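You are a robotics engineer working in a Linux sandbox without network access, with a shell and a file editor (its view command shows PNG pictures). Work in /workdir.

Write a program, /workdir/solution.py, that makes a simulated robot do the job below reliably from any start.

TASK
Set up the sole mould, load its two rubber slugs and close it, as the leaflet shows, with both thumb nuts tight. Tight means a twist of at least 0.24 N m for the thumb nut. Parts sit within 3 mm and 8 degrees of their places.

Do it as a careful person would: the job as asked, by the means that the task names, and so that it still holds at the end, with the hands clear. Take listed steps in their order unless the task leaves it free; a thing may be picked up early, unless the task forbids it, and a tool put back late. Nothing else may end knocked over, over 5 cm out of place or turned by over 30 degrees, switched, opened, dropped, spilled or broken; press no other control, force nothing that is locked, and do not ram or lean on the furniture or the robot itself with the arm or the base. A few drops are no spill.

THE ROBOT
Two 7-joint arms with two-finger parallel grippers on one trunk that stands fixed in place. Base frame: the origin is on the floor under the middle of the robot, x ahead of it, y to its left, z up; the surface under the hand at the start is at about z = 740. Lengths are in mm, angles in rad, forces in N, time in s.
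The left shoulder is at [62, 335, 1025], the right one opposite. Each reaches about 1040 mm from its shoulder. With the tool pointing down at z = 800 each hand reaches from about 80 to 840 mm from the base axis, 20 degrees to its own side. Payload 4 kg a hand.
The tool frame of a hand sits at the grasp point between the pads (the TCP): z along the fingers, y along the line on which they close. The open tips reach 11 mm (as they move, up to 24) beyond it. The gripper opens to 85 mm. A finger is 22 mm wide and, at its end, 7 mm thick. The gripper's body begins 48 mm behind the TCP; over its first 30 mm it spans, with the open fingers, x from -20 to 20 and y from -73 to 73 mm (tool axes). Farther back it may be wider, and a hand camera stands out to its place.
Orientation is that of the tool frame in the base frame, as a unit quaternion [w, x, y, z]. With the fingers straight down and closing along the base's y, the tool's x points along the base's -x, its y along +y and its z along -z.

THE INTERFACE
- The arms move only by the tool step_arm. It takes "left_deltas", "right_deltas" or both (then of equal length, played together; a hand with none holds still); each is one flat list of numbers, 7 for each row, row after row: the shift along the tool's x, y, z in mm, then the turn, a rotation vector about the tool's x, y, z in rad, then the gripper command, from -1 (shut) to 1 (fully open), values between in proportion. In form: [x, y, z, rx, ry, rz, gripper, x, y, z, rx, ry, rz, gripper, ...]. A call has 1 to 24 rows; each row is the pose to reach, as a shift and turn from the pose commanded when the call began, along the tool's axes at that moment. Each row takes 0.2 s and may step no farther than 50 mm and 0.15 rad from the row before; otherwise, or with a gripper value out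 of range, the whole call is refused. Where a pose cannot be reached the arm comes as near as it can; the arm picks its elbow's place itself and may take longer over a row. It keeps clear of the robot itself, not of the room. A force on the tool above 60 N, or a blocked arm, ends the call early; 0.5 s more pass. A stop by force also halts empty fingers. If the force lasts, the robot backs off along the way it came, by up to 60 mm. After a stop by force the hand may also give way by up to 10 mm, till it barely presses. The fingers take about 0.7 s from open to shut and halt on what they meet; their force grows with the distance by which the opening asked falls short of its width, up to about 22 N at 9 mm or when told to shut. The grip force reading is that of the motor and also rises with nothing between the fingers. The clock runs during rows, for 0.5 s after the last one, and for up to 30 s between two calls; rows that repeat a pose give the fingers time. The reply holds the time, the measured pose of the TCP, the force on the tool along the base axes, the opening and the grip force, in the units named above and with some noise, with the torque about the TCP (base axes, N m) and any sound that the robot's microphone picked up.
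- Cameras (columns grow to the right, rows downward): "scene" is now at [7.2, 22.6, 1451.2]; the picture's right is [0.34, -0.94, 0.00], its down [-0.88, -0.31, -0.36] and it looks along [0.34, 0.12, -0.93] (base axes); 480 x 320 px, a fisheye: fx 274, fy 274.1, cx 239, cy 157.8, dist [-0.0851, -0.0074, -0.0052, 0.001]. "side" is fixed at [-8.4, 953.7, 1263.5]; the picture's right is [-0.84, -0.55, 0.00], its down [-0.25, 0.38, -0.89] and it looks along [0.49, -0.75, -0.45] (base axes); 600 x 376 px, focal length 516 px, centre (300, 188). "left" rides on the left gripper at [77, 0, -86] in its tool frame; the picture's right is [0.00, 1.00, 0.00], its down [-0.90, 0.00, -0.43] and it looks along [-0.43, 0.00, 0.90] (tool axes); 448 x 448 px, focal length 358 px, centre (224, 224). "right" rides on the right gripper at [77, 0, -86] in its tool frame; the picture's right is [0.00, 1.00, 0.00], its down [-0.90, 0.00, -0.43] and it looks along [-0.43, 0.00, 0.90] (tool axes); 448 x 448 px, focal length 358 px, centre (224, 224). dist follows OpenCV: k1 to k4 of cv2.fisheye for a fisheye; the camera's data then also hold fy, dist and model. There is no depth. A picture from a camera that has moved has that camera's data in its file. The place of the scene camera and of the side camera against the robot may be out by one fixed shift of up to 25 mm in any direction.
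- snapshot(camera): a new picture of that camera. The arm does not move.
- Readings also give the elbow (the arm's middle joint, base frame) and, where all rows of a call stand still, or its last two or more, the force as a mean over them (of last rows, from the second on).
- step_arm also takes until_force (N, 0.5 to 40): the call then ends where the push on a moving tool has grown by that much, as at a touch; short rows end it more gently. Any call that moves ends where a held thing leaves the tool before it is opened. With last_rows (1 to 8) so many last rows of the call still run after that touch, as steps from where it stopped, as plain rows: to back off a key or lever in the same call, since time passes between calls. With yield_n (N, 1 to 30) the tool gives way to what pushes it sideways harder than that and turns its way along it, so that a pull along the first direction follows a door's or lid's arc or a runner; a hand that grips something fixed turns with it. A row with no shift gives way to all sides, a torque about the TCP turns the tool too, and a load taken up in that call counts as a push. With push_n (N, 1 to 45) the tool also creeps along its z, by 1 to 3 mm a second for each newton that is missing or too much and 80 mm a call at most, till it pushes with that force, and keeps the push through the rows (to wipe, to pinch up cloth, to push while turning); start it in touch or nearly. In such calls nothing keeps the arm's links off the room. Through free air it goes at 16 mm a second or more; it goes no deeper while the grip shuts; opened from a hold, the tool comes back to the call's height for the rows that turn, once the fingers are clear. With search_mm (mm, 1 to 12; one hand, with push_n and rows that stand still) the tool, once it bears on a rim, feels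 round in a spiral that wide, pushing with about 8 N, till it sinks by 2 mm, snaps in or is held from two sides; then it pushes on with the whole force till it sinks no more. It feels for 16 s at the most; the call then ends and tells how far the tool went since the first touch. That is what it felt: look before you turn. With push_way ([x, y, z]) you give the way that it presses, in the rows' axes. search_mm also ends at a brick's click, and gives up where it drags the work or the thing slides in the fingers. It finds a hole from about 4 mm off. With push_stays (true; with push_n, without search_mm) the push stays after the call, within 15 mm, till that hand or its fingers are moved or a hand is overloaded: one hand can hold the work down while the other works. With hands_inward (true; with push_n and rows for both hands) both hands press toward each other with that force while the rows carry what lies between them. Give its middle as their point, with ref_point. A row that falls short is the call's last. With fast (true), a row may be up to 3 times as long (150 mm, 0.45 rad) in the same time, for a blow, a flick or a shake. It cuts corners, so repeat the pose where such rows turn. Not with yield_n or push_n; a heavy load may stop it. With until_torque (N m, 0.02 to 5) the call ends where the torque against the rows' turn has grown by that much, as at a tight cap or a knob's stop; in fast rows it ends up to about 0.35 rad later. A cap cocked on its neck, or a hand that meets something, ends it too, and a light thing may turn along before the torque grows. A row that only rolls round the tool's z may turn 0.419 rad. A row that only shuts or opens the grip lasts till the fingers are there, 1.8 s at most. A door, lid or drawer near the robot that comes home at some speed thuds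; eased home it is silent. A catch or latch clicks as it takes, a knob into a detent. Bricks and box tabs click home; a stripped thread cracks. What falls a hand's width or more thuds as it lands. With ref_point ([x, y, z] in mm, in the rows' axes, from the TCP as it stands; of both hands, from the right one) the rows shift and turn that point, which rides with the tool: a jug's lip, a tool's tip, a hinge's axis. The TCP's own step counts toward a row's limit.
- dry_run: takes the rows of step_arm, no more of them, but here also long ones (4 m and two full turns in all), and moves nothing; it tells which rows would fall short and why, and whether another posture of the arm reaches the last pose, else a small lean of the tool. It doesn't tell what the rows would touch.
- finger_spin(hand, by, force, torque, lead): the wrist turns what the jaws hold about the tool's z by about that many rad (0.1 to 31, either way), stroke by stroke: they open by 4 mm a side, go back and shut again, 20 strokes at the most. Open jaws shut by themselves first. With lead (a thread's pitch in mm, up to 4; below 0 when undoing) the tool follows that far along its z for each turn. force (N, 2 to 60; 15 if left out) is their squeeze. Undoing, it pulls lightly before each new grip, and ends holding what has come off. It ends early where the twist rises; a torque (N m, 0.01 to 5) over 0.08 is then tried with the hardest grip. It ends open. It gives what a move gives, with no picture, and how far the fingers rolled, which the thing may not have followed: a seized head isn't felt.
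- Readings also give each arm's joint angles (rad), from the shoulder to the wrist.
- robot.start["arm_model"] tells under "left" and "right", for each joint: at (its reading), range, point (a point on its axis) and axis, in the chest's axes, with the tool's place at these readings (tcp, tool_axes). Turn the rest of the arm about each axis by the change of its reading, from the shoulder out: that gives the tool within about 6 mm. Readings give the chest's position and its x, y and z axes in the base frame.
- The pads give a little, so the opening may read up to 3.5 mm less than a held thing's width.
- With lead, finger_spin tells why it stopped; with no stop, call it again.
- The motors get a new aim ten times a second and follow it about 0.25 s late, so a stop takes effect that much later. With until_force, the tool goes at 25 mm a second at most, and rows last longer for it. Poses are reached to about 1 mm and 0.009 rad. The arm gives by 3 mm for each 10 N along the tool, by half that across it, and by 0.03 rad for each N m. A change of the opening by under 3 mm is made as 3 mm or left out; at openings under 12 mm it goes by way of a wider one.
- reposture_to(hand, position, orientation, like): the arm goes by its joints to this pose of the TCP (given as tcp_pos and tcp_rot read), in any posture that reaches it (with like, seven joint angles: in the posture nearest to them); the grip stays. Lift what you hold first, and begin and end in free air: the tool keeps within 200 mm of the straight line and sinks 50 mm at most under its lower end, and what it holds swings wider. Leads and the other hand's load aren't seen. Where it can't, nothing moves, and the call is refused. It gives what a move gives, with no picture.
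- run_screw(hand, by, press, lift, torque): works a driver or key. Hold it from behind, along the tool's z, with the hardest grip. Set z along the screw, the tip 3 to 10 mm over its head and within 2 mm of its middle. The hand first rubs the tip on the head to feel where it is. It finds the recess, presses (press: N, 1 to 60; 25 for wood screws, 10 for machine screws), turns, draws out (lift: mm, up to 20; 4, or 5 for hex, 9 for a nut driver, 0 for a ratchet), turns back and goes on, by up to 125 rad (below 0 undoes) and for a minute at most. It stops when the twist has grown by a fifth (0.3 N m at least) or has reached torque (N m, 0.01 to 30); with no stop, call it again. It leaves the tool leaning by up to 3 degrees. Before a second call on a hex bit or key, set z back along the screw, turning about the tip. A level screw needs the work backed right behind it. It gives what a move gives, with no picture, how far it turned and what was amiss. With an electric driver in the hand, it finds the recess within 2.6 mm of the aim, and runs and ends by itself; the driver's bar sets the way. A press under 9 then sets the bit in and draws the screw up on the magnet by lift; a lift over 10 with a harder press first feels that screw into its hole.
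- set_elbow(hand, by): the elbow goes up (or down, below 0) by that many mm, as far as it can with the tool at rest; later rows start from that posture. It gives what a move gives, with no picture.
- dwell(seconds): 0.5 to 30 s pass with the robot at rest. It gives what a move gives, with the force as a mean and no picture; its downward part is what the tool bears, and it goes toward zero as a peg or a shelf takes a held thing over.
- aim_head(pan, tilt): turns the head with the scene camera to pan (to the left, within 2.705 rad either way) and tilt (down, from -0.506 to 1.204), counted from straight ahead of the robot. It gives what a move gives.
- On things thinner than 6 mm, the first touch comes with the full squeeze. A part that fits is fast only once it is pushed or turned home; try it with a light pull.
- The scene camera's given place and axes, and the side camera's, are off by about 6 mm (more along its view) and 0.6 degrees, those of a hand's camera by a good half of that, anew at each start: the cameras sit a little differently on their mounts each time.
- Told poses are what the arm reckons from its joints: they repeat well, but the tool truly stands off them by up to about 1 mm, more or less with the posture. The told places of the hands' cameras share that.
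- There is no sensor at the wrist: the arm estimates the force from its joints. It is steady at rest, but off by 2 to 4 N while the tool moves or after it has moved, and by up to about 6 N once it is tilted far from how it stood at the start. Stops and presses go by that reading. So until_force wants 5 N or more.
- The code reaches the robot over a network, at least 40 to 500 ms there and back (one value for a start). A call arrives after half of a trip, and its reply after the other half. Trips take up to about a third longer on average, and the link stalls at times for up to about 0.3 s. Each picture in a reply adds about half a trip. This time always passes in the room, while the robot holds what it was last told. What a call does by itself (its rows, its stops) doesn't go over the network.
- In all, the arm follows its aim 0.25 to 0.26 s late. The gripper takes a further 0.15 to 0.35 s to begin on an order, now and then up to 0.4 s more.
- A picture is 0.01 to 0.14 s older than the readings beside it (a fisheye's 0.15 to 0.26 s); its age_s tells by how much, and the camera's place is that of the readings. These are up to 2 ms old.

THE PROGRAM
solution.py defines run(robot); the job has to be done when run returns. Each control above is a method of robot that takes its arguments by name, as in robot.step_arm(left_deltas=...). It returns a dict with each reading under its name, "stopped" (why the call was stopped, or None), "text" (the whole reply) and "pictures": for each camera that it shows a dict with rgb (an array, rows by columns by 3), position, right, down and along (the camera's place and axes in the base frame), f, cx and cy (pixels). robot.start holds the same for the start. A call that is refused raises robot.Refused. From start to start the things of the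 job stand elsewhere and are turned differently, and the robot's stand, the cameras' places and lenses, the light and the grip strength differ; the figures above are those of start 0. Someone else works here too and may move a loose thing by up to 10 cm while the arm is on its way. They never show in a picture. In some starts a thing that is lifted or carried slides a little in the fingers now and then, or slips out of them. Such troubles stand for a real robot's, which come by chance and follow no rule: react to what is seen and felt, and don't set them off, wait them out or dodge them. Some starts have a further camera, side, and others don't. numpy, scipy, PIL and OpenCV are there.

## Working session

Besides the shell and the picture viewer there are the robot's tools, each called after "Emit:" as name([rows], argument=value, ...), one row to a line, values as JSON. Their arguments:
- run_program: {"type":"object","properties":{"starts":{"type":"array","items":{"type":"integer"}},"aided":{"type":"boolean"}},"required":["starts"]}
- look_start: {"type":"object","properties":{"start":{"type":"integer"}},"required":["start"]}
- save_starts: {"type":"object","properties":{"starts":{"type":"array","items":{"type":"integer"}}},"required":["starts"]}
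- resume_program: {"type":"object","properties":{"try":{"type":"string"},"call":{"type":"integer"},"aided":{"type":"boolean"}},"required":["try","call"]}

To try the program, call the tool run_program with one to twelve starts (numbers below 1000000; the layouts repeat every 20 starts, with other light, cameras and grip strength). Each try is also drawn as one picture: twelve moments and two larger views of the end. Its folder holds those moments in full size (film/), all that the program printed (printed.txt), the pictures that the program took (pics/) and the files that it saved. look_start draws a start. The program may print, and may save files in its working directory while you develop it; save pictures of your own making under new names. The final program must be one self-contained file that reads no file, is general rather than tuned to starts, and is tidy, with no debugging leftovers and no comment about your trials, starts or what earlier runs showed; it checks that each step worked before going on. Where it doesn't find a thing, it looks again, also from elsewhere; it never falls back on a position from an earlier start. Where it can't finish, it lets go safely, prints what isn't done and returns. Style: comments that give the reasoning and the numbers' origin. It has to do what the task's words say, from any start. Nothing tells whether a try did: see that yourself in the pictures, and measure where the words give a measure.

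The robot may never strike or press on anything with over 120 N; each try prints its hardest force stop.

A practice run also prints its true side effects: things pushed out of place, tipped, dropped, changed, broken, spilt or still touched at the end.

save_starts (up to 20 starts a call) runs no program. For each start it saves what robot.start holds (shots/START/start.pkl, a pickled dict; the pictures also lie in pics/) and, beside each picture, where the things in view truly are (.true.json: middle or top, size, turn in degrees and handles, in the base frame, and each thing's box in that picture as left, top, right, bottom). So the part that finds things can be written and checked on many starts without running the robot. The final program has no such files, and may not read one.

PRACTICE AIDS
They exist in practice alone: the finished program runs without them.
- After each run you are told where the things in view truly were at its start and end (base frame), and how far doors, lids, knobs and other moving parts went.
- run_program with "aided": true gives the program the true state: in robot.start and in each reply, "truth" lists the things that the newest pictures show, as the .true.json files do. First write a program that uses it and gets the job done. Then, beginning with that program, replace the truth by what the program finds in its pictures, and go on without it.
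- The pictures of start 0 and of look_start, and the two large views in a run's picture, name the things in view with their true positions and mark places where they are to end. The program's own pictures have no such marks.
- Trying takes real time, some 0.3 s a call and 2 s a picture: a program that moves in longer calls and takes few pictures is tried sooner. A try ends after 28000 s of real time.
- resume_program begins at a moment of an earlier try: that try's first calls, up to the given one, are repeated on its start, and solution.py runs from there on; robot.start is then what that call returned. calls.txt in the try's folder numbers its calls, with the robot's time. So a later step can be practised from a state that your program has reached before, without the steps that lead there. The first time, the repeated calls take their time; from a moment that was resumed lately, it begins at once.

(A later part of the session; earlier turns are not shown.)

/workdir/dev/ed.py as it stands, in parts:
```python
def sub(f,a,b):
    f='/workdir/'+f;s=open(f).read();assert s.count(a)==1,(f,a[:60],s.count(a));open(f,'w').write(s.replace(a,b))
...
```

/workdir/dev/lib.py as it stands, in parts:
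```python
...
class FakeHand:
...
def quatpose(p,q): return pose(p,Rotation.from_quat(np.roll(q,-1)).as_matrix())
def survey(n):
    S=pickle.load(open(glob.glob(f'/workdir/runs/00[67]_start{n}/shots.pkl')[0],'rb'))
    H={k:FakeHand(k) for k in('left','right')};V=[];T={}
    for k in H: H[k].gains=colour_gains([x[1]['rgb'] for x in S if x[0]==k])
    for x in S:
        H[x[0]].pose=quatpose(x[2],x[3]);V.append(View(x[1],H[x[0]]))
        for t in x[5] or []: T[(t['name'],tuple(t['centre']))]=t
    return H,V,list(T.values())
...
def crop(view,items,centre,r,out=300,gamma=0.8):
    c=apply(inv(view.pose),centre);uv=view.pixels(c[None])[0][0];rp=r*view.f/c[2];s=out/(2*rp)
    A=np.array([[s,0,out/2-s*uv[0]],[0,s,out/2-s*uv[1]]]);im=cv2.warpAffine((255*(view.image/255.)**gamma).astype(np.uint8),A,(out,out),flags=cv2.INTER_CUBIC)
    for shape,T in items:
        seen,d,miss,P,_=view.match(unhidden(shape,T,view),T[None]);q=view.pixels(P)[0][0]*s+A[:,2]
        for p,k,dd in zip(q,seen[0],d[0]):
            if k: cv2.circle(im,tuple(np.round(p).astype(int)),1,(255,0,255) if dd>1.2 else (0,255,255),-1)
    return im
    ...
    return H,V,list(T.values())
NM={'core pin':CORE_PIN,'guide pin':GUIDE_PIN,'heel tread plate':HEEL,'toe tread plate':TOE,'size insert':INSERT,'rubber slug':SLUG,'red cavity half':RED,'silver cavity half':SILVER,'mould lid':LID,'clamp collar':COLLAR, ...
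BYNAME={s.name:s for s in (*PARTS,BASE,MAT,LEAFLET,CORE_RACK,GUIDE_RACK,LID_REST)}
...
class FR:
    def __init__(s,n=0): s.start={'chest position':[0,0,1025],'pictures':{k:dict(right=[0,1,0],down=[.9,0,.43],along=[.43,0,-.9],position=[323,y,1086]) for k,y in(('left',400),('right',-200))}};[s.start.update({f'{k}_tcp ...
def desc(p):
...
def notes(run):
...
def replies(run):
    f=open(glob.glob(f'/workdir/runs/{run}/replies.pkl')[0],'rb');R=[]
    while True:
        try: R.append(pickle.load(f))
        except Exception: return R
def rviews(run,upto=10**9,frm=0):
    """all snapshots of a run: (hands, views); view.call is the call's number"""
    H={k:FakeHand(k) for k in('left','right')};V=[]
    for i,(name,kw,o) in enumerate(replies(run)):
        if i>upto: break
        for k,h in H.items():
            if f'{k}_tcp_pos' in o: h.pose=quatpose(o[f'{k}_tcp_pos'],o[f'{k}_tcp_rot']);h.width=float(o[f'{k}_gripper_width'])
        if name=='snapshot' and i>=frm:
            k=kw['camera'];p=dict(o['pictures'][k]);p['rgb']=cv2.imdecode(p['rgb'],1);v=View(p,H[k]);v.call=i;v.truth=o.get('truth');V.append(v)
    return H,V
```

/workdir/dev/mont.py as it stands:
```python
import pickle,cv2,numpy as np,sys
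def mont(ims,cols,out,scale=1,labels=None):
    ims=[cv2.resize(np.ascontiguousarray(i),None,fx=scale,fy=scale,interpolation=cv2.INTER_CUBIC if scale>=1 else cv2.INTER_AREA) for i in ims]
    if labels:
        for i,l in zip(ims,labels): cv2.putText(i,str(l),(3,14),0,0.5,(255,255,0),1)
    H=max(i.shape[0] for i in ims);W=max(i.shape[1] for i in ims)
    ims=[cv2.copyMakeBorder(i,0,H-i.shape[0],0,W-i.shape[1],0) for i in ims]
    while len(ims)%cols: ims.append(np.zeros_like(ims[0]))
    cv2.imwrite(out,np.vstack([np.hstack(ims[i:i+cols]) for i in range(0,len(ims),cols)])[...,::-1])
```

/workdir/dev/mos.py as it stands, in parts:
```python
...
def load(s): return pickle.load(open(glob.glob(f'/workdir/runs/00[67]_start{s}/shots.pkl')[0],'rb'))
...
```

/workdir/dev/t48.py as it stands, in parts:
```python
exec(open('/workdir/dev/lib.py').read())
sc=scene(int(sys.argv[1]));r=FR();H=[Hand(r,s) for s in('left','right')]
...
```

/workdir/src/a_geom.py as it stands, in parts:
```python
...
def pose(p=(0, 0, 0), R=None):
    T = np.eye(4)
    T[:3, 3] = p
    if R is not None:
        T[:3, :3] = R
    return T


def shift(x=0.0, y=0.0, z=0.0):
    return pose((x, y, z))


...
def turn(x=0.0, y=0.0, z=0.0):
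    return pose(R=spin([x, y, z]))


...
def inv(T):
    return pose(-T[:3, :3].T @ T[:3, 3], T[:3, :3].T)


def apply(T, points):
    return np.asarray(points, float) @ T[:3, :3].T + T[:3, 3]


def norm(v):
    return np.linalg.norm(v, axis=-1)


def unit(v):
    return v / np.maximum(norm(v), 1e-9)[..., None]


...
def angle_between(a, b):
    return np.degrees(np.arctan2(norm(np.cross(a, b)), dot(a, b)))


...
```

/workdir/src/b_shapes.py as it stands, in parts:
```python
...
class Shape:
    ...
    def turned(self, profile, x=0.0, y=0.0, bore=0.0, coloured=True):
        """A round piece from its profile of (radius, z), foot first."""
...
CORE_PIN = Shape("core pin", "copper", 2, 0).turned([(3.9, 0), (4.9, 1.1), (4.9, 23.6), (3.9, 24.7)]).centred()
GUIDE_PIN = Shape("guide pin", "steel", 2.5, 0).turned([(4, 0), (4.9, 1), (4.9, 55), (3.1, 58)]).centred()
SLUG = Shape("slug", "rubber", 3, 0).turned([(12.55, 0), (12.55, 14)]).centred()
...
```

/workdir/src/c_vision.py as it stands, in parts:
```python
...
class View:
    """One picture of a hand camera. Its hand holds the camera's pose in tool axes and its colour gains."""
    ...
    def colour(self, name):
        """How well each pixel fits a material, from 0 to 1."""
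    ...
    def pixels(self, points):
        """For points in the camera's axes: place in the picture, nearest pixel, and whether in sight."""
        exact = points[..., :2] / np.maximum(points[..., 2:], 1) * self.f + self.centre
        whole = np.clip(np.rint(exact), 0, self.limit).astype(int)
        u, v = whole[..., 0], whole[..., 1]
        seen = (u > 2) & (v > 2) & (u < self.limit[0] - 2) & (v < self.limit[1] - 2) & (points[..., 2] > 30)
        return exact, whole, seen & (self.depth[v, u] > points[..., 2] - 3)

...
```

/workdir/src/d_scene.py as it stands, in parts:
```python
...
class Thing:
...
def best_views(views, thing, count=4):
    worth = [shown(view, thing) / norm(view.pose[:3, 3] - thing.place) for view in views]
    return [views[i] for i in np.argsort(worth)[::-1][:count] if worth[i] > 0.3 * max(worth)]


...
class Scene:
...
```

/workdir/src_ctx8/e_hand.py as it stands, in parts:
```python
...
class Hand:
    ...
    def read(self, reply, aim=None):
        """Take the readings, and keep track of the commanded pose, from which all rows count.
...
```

```bash
cd /workdir; cat > dev/t50.py <<'E'
exec(open('/workdir/dev/lib.py').read())
import os
for run in sorted(os.listdir('/workdir/runs')):
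    if not run.startswith(('020','021')) or not os.path.isdir('/workdir/runs/'+run): continue
    R=replies(run);seen={}
    for i,(name,kw,o) in enumerate(R):
        if name=='snapshot':
            for t in o.get('truth') or []:
                if t['name']=='guide pin' and 20<abs(t.get('tilt',0))<160:
                    seen.setdefault((tuple(np.round(t['centre']).astype(int).tolist()),t.get('tilt'),t.get('turn')),[]).append(i);ex=t
    for k,v in seen.items(): print(run[4:],k,len(v),v[0],v[-1])
print(ex)
E
python3 dev/t50.py | cut -c1-400 | head -70
```

```text
start100 ((551, 189, 769), 90, None) 21 320 380
start101 ((613, 141, 745), 90, None) 18 338 397
start102 ((348, 177, 757), 63, None) 20 326 382
start105 ((488, -72, 762), 71, None) 54 316 487
start107 ((495, 77, 769), 90, None) 15 300 354
start114 ((587, -44, 754), 90, None) 19 360 436
start115 ((532, 38, 745), 90, None) 21 322 387
start117 ((592, 145, 745), 90, None) 19 356 419
start119 ((382, 127, 745), 90, None) 21 291 353
start93 ((552, -36, 769), 90, None) 18 330 401
start200 ((541, 237, 769), 90, None) 8 162 178
start200 ((444, 161, 769), 90, None) 34 212 288
start201 ((544, 125, 762), 73, None) 20 209 255
start201 ((539, 124, 762), 73, None) 70 266 478
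start201 ((559, 120, 753), 107, None) 70 266 478
start206 ((449, 170, 769), 90, None) 9 213 241
start206 ((452, 220, 769), 90, None) 9 254 272
start206 ((431, 93, 754), 90, None) 95 284 599
start209 ((511, -28, 762), 90, None) 84 269 517
start212 ((651, 204, 745), 90, None) 90 174 474
start212 ((621, 141, 745), 90, None) 16 200 260
start212 ((691, 113, 745), 90, None) 66 272 474
start215 ((523, 12, 754), 90, None) 76 335 581
start218 ((513, 84, 745), 90, None) 66 223 414
{'name': 'guide pin', 'centre': [513.0, 84.0, 745.0], 'size': [10.0, 10.0, 58.0], 'yaw': -99.0, 'tilt': 90, 'foot_top_z': [738.0, 752.0]}
```

```bash
cd /workdir; cat > dev/pins.py <<'E'
exec(open('/workdir/dev/lib.py').read())
import os
# builds dev/pins.pkl: for each lying guide pin, its truth, the scene and the raw views that show it
out=[]
for run in sorted(os.listdir('/workdir/runs')):
    if not run.startswith(('020','021')) or not os.path.isdir('/workdir/runs/'+run): continue
    R=replies(run);seen={}
    for i,(name,kw,o) in enumerate(R):
        if name=='snapshot':
            for t in o.get('truth') or []:
                if t['name']=='guide pin' and 20<abs(t.get('tilt',0))<160:
                    seen.setdefault((tuple(np.round(t['centre']).astype(int).tolist()),t.get('tilt')),[t,[]])[1].append(i)
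    if not seen: continue
    N=notes(run)
    H={k:FakeHand(k) for k in('left','right')};raw={}
    for i,(name,kw,o) in enumerate(R):
        for k,h in H.items():
            if f'{k}_tcp_pos' in o: h.pose=quatpose(o[f'{k}_tcp_pos'],o[f'{k}_tcp_rot']);h.width=float(o[f'{k}_gripper_width'])
        if name=='snapshot':
            k=kw['camera'];raw[i]=(k,dict(o['pictures'][k]),H[k].pose.copy(),H[k].width,o.get('truth'))
    for key,(t,calls) in seen.items():
        n=[x for x in N if x.call<=calls[0]][-1]
        sc=n.scene;pk=lambda l:[(x.shape.name,x.pose,x.score) for x in l]
        out.append(dict(run=run,truth=t,scene=(pk(sc.fixtures),pk(sc.fitted.values()),pk(sc.loose),sc.rim),cal=n.cal,views=[(i,*raw[i]) for i in calls[:26]]))
pickle.dump(out,open('/workdir/dev/pins.pkl','wb'));print(len(out))
E
python3 dev/pins.py
cat > dev/pinlib.py <<'E'
exec(open('/workdir/dev/lib.py').read())
PINS=pickle.load(open('/workdir/dev/pins.pkl','rb'))
def pin_case(i,limit=26):
    c=PINS[i];sc=Scene();un=lambda l:[Thing(BYNAME[a],b,s) for a,b,s in l]
    sc.fixtures,f,sc.loose=[un(l) for l in c['scene'][:3]];sc.fitted=dict(enumerate(f));sc.rim=c['scene'][3]
    H={k:FakeHand(k) for k in('left','right')};V=[]
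    for k,(cam,g) in zip(('left','right'),c['cal']): H[k].camera=cam;H[k].gains=g
    for call,k,p,T,w,tr in c['views'][:limit]:
        H[k].pose=T;H[k].width=w;p=dict(p);p['rgb']=cv2.imdecode(p['rgb'],1);v=View(p,H[k]);v.call=call;v.truth=tr;V.append(v)
    t=c['truth'];return sc,V,t
def true_pose(t,way=1): return shift(*t['centre'])@turn(z=t['yaw'])@turn(y=way*t['tilt'])
E
cat > dev/t51.py <<'E'
exec(open('/workdir/dev/pinlib.py').read())
ims=[];lab=[]
for i in range(len(PINS)):
    sc,V,t=pin_case(i,12);T=true_pose(t);th=Thing(GUIDE_PIN,T)
    print(i,PINS[i]['run'],t['centre'],t['yaw'],t['tilt'],t['foot_top_z'])
    for v in best_views(V,th,2):
        ims.append(crop(v,[],T[:3,3],42,180));lab.append(f'{i} {v.call}')
mont(ims,10,'/workdir/dev/o.png',labels=lab)
E
python3 dev/t51.py
```

```text
24
0 020_start100 [551.0, 189.0, 769.0] -1.0 90 [763.0, 775.0]
1 020_start101 [613.0, 141.0, 745.0] 2.0 90 [738.0, 752.0]
2 020_start102 [348.0, 177.0, 757.0] -54.0 63 [737.0, 776.0]
3 020_start105 [488.0, -72.0, 762.0] -118.0 71 [747.0, 777.0]
4 020_start107 [495.0, 77.0, 769.0] 35.0 90 [763.0, 776.0]
5 020_start114 [587.0, -44.0, 754.0] 25.0 90 [747.0, 761.0]
6 020_start115 [532.0, 38.0, 745.0] 79.0 90 [739.0, 751.0]
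7 020_start117 [592.0, 145.0, 745.0] 133.0 90 [738.0, 752.0]
8 020_start119 [382.0, 127.0, 745.0] 1.0 90 [738.0, 752.0]
9 020_start93 [552.0, -36.0, 769.0] -152.0 90 [762.0, 776.0]
10 021_start200 [541.0, 237.0, 769.0] -171.0 90 [764.0, 775.0]
11 021_start200 [444.0, 161.0, 769.0] -161.0 90 [762.0, 776.0]
12 021_start201 [544.0, 125.0, 762.0] -138.0 73 [746.0, 777.0]
13 021_start201 [539.0, 124.0, 762.0] -163.0 73 [748.0, 775.0]
14 021_start201 [559.0, 120.0, 753.0] 13.0 107 [737.0, 768.0]
15 021_start206 [449.0, 170.0, 769.0] 179.0 90 [762.0, 776.0]
16 021_start206 [452.0, 220.0, 769.0] 178.0 90 [762.0, 776.0]
17 021_start206 [431.0, 93.0, 754.0] 178.0 90 [747.0, 761.0]
18 021_start209 [511.0, -28.0, 762.0] -118.0 90 [755.0, 769.0]
19 021_start212 [651.0, 204.0, 745.0] -96.0 90 [738.0, 752.0]
20 021_start212 [621.0, 141.0, 745.0] -32.0 90 [738.0, 752.0]
21 021_start212 [691.0, 113.0, 745.0] 166.0 90 [738.0, 752.0]
22 021_start215 [523.0, 12.0, 754.0] -112.0 90 [747.0, 761.0]
23 021_start218 [513.0, 84.0, 745.0] -99.0 90 [738.0, 752.0]
```

View /workdir/dev/o.png

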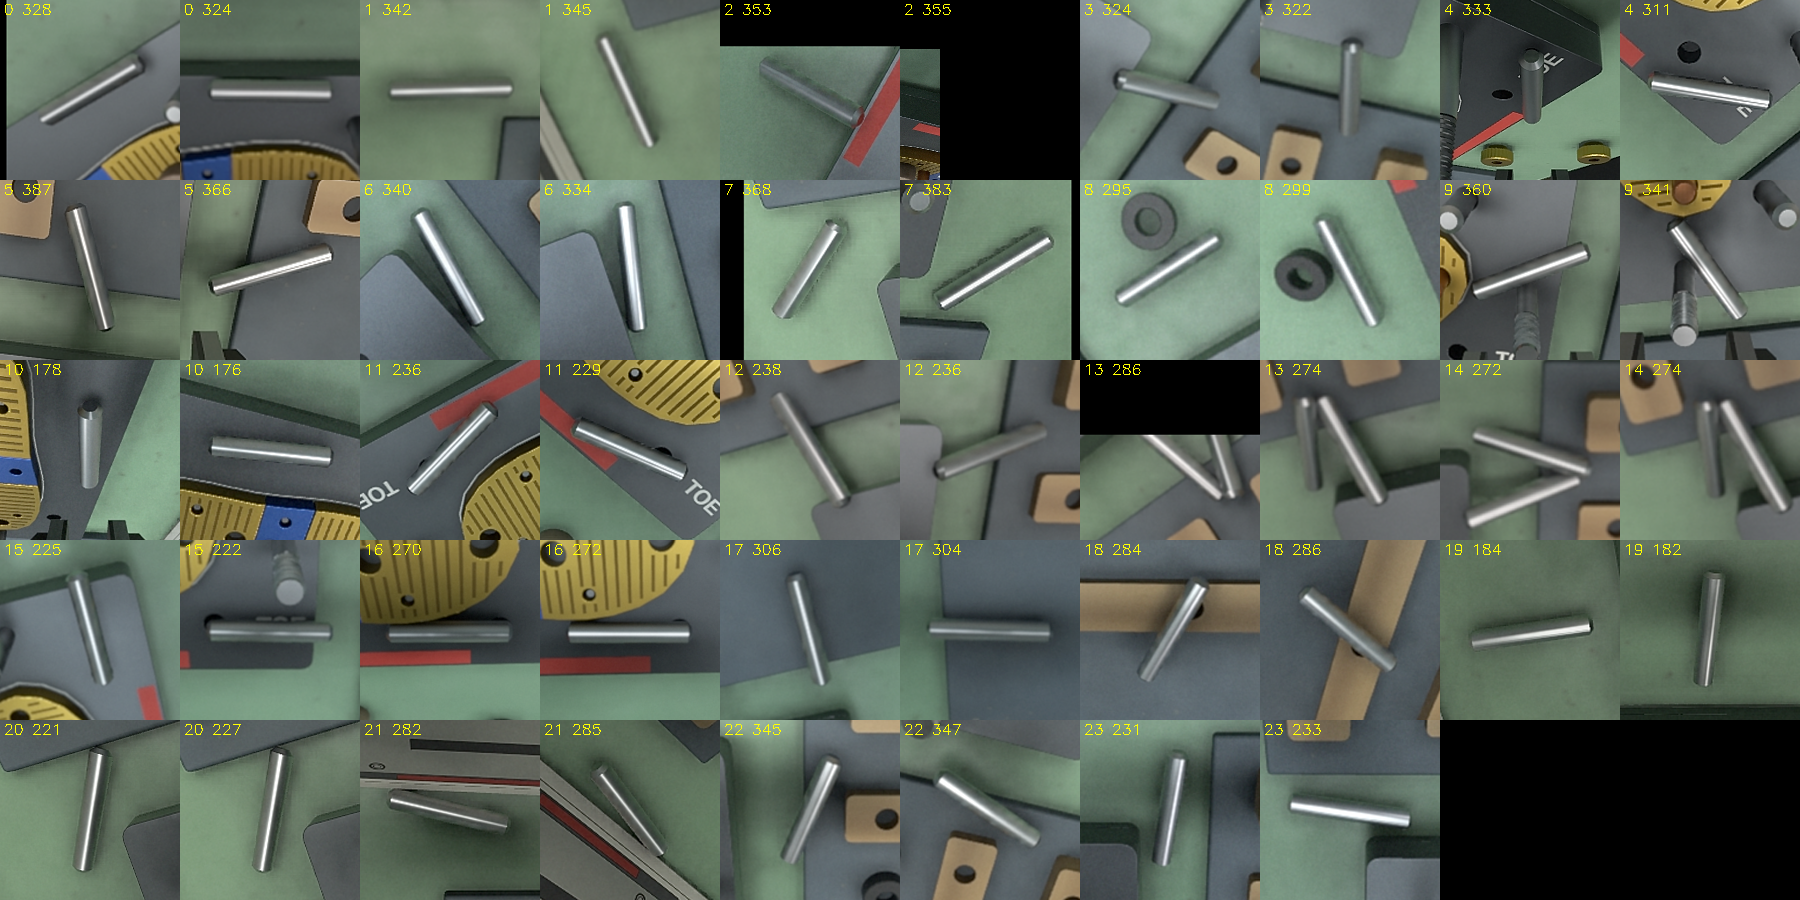

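```bash
cd /workdir; cat > dev/t52.py <<'E'
exec(open('/workdir/dev/pinlib.py').read())
def strip(v,T,S,U):
    a=T[:3,2];c=T[:3,3];n=unit(np.cross(a,c-v.pose[:3,3]))
    P=c+S[None,:,None]*a+U[:,None,None]*n
    ex=v.pixels(apply(inv(v.pose),P))[0].astype(np.float32)
    return cv2.remap(v.image,ex[...,0],ex[...,1],cv2.INTER_CUBIC)
ims=[];lab=[]
for i in range(len(PINS)):
    sc,V,t=pin_case(i);T=true_pose(t);th=Thing(GUIDE_PIN,T)
    for v in best_views(V,th,3):
        im=strip(v,T,np.arange(-38,38,.25),np.arange(-10,10,.25));im=(255*(im/255.)**.7).astype(np.uint8)
        im[[20,60],::6]=(255,0,255);im[::6,[36,268]]=(255,0,255)
        ims.append(im);d=v.pose[:3,3]-T[:3,3];lab.append(f'{i} d{norm(d):.0f} a{angle_between(d,T[:3,2]):.0f}')
mont(ims,6,'/workdir/dev/o.png',labels=lab)
E
python3 dev/t52.py
```

```text
(no output)
```

View /workdir/dev/o.png

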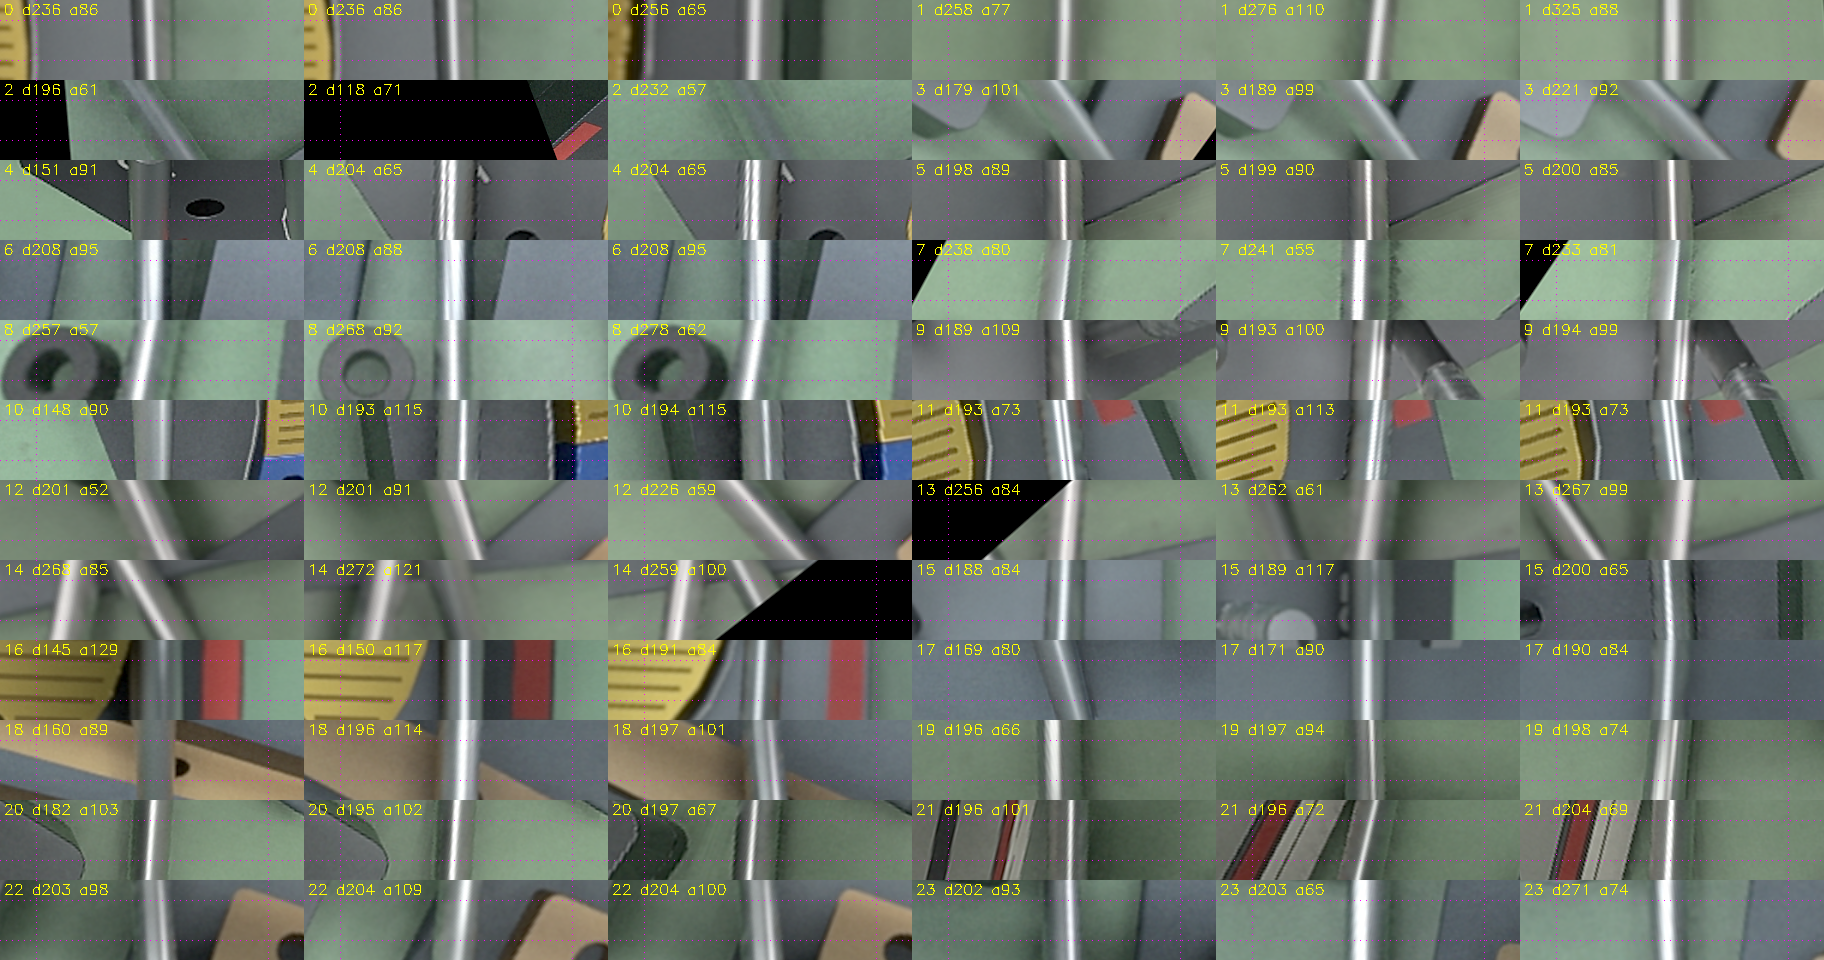

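```bash
cd /workdir; cat >> dev/pinlib.py <<'E'
def strip(v,T,S,U):
    a=T[:3,2];c=T[:3,3];n=unit(np.cross(a,c-v.pose[:3,3]))
    P=c+S[None,:,None]*a+U[:,None,None]*n
    ex=v.pixels(apply(inv(v.pose),P))[0].astype(np.float32)
    return cv2.remap(v.image,ex[...,0],ex[...,1],cv2.INTER_CUBIC)
def true_pose(t,V):
    if t['tilt']==90: return shift(*t['centre'])@turn(z=t['yaw']+90)@turn(y=90)
    best=None
    for y in range(0,360,2):
        T=shift(*t['centre'])@turn(z=y)@turn(y=t['tilt']);s=0
        for v in best_views(V,Thing(GUIDE_PIN,T),5):
            L=np.log(strip(v,T,np.arange(-26,27,2.),np.array([-5.,-1,0,1,5])).mean(2)+6);s+=np.clip(L[1:4].mean(0)-L[[0,4]].max(0),-.2,.3).mean()
        if best is None or s>best[0]: best=s,T
    return best[1]
E
sed -i 's/T=true_pose(t);/T=true_pose(t,V);/; /^def strip/,/INTER_CUBIC)/d' dev/t52.py; python3 dev/t52.py
```

```text
(no output)
```

View /workdir/dev/o.png

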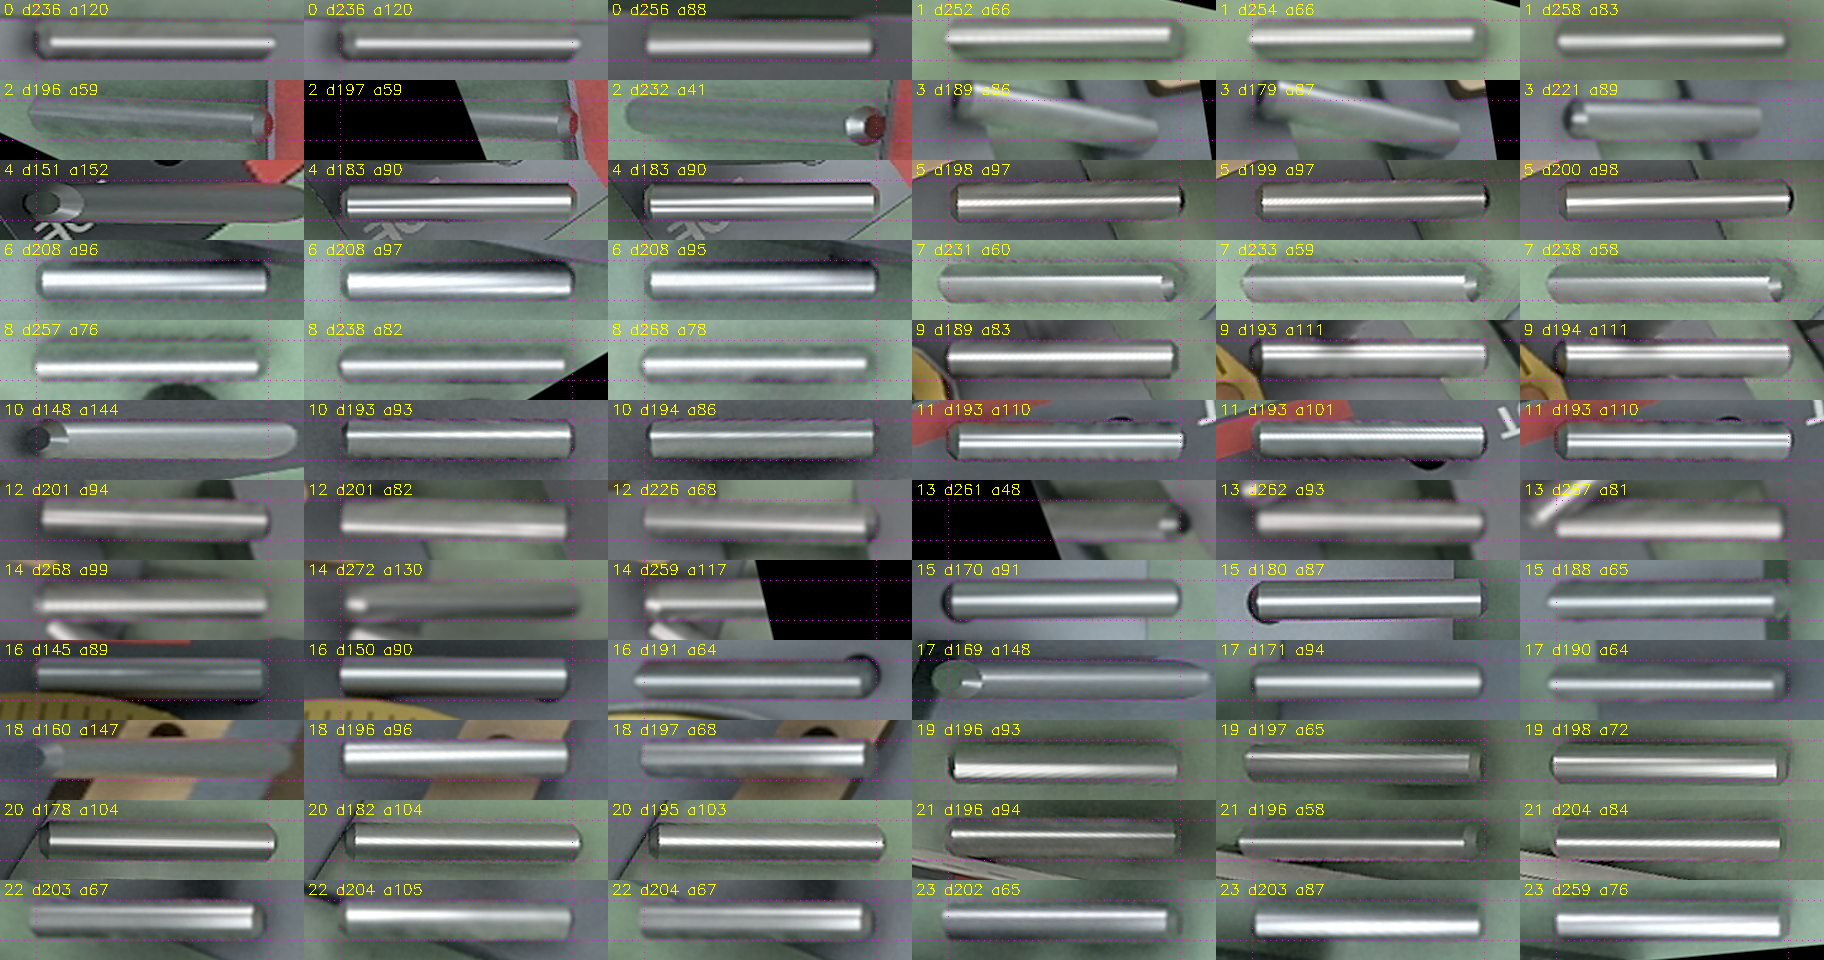

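```bash
cd /workdir; cat > dev/t53.py <<'E'
exec(open('/workdir/dev/pinlib.py').read())
ims=[];lab=[]
for i in (4,5,9,10,11,15,16,19,20,21):
    sc,V,t=pin_case(i);T=true_pose(t,V);th=Thing(GUIDE_PIN,T)
    W=best_views(V,th,10);W.sort(key=lambda v:abs(angle_between(v.pose[:3,3]-T[:3,3],T[:3,2])-90)+norm(v.pose[:3,3]-T[:3,3])/8)
    for v in W[:1]:
        im=np.hstack([strip(v,T,np.arange(a,a+16,.05),np.arange(-8,8,.05)) for a in(-36,20)]);im=(255*(im/255.)**.6).astype(np.uint8)
        ims.append(im);d=v.pose[:3,3]-T[:3,3];lab.append(f'{i} d{norm(d):.0f} a{angle_between(d,T[:3,2]):.0f}')
mont(ims,3,'/workdir/dev/o.png',labels=lab)
E
python3 dev/t53.py; grep -h "seated guide" runs/02[01]_*/log.txt | grep -o "t1[0-9][0-9]\b.*" | head -5;  grep -h "seated guide" runs/02[01]_*/log.txt | wc -l
```

```text
287
```

View /workdir/dev/o.png

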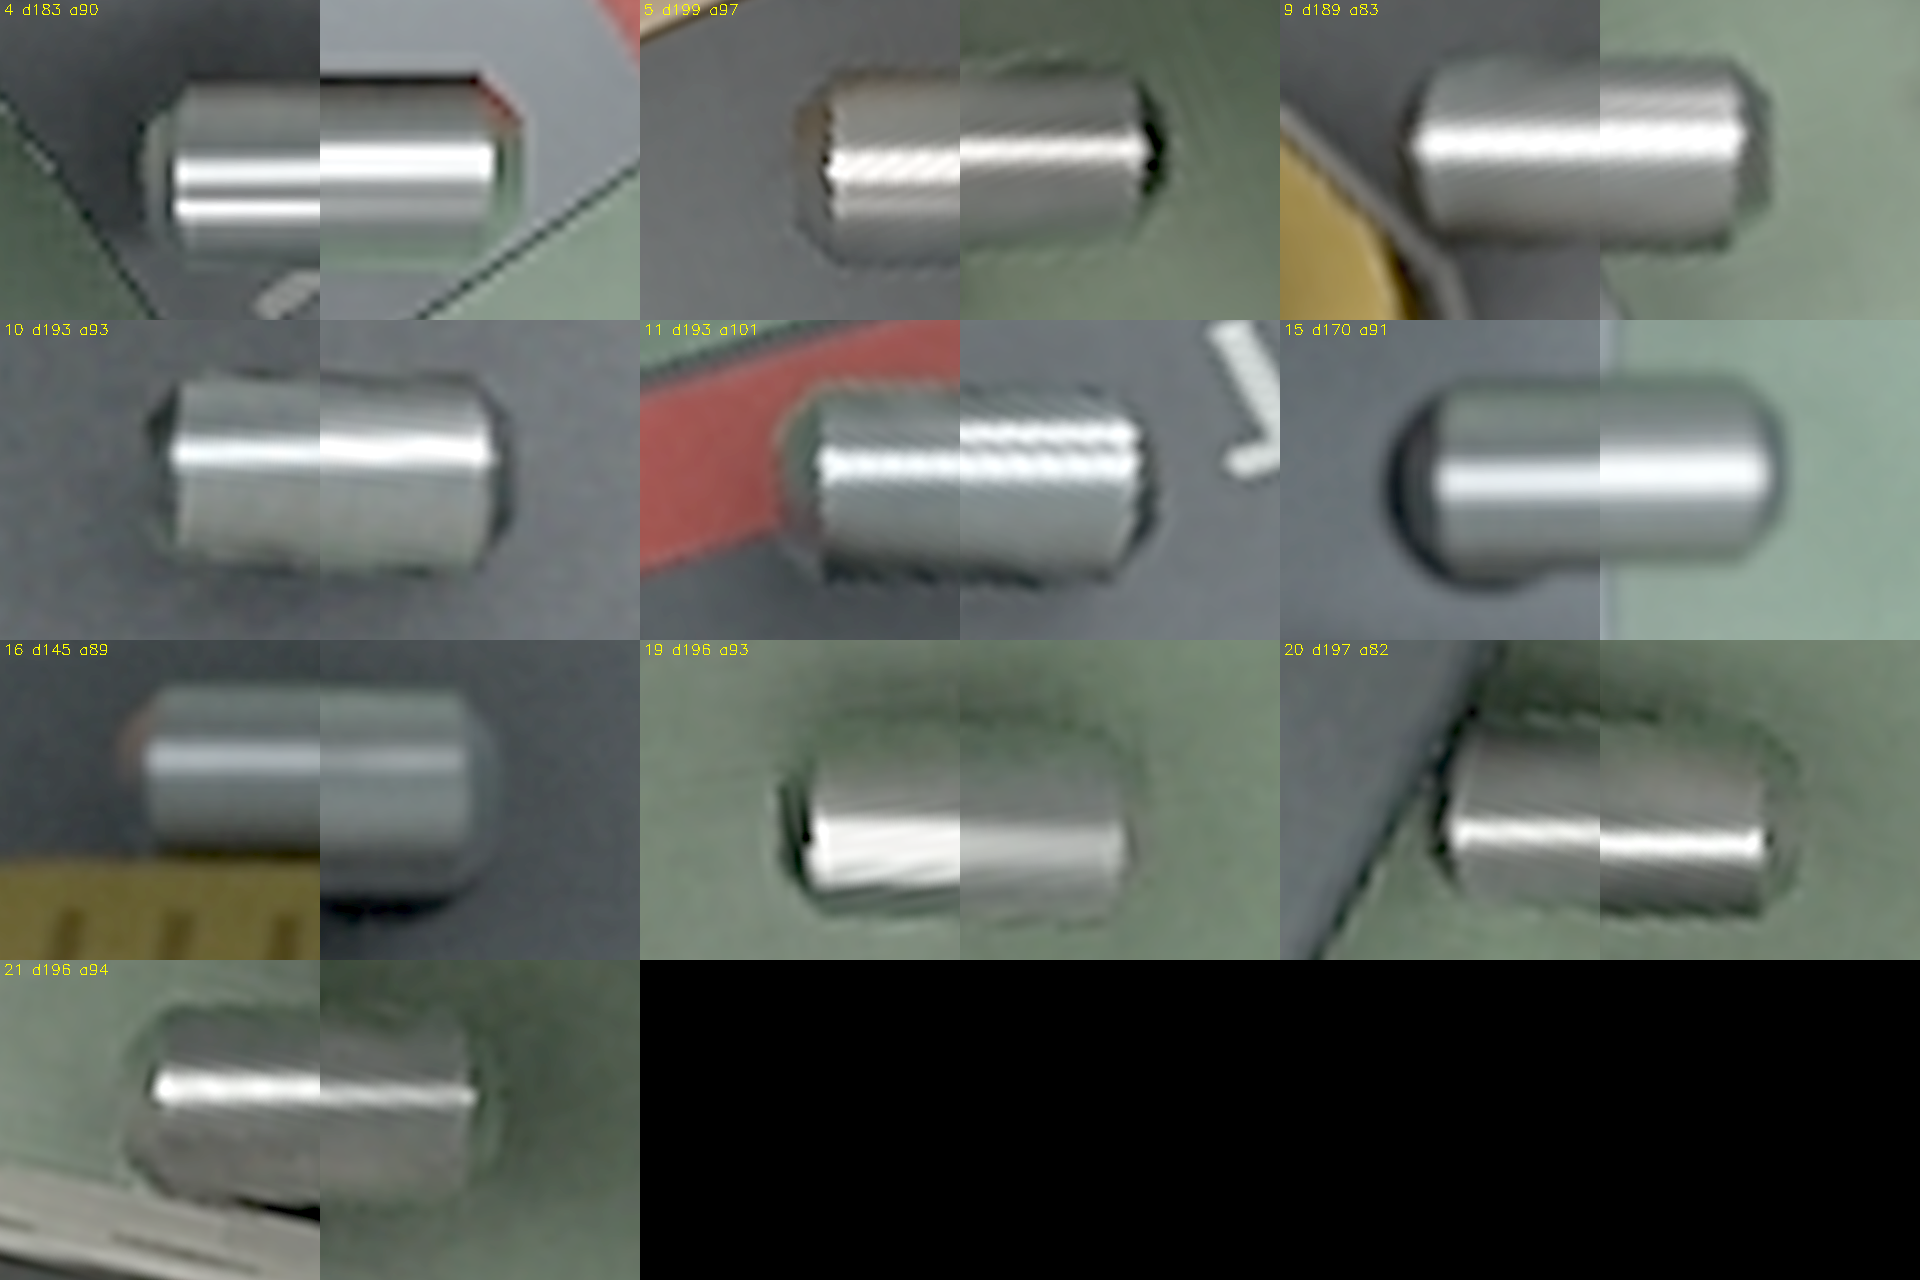

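```bash
cd /workdir; rm -rf src_ctx9; cp -r src src_ctx9
python3 - <<'E'
exec(open('/workdir/dev/ed.py').read())
sub('src/b_shapes.py','turned([(4, 0), (4.9, 1), (4.9, 55), (3.1, 58)])','turned([(3, 0), (4.95, 2), (4.95, 56), (3, 58)])')
E
cat > dev/t54.py <<'E'
exec(open('/workdir/dev/pinlib.py').read())
ims=[];lab=[]
for i in range(len(PINS)):
    sc,V,t=pin_case(i);T=true_pose(t,V);th=Thing(GUIDE_PIN,T)
    W=best_views(V,th,6)
    for v in W[::2]:
        v.image=np.repeat((v.colour('streak').astype(np.float32)*255).astype(np.uint8)[...,None],3,2)
        im=strip(v,T,np.arange(-38,38,.25),np.arange(-10,10,.25))
        im[[20,60],::6]=(255,0,255);im[::6,[36,268]]=(255,0,255)
        ims.append(im);d=v.pose[:3,3]-T[:3,3];lab.append(f'{i} d{norm(d):.0f} a{angle_between(d,T[:3,2]):.0f}')
mont(ims,6,'/workdir/dev/o.png',labels=lab)
E
cat dev/ed.py; python3 dev/t54.py
```

```text
def sub(f,a,b):
    f='/workdir/'+f;s=open(f).read();assert s.count(a)==1,(f,a[:60],s.count(a));open(f,'w').write(s.replace(a,b))
def between(f,a,b,new):
    """replace from the start of a up to the start of b"""
    f='/workdir/'+f;s=open(f).read();assert s.count(a)==1,(f,a,s.count(a));i=s.index(a);j=s.index(b,i+1) if b else len(s);open(f,'w').write(s[:i]+new+s[j:])
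```

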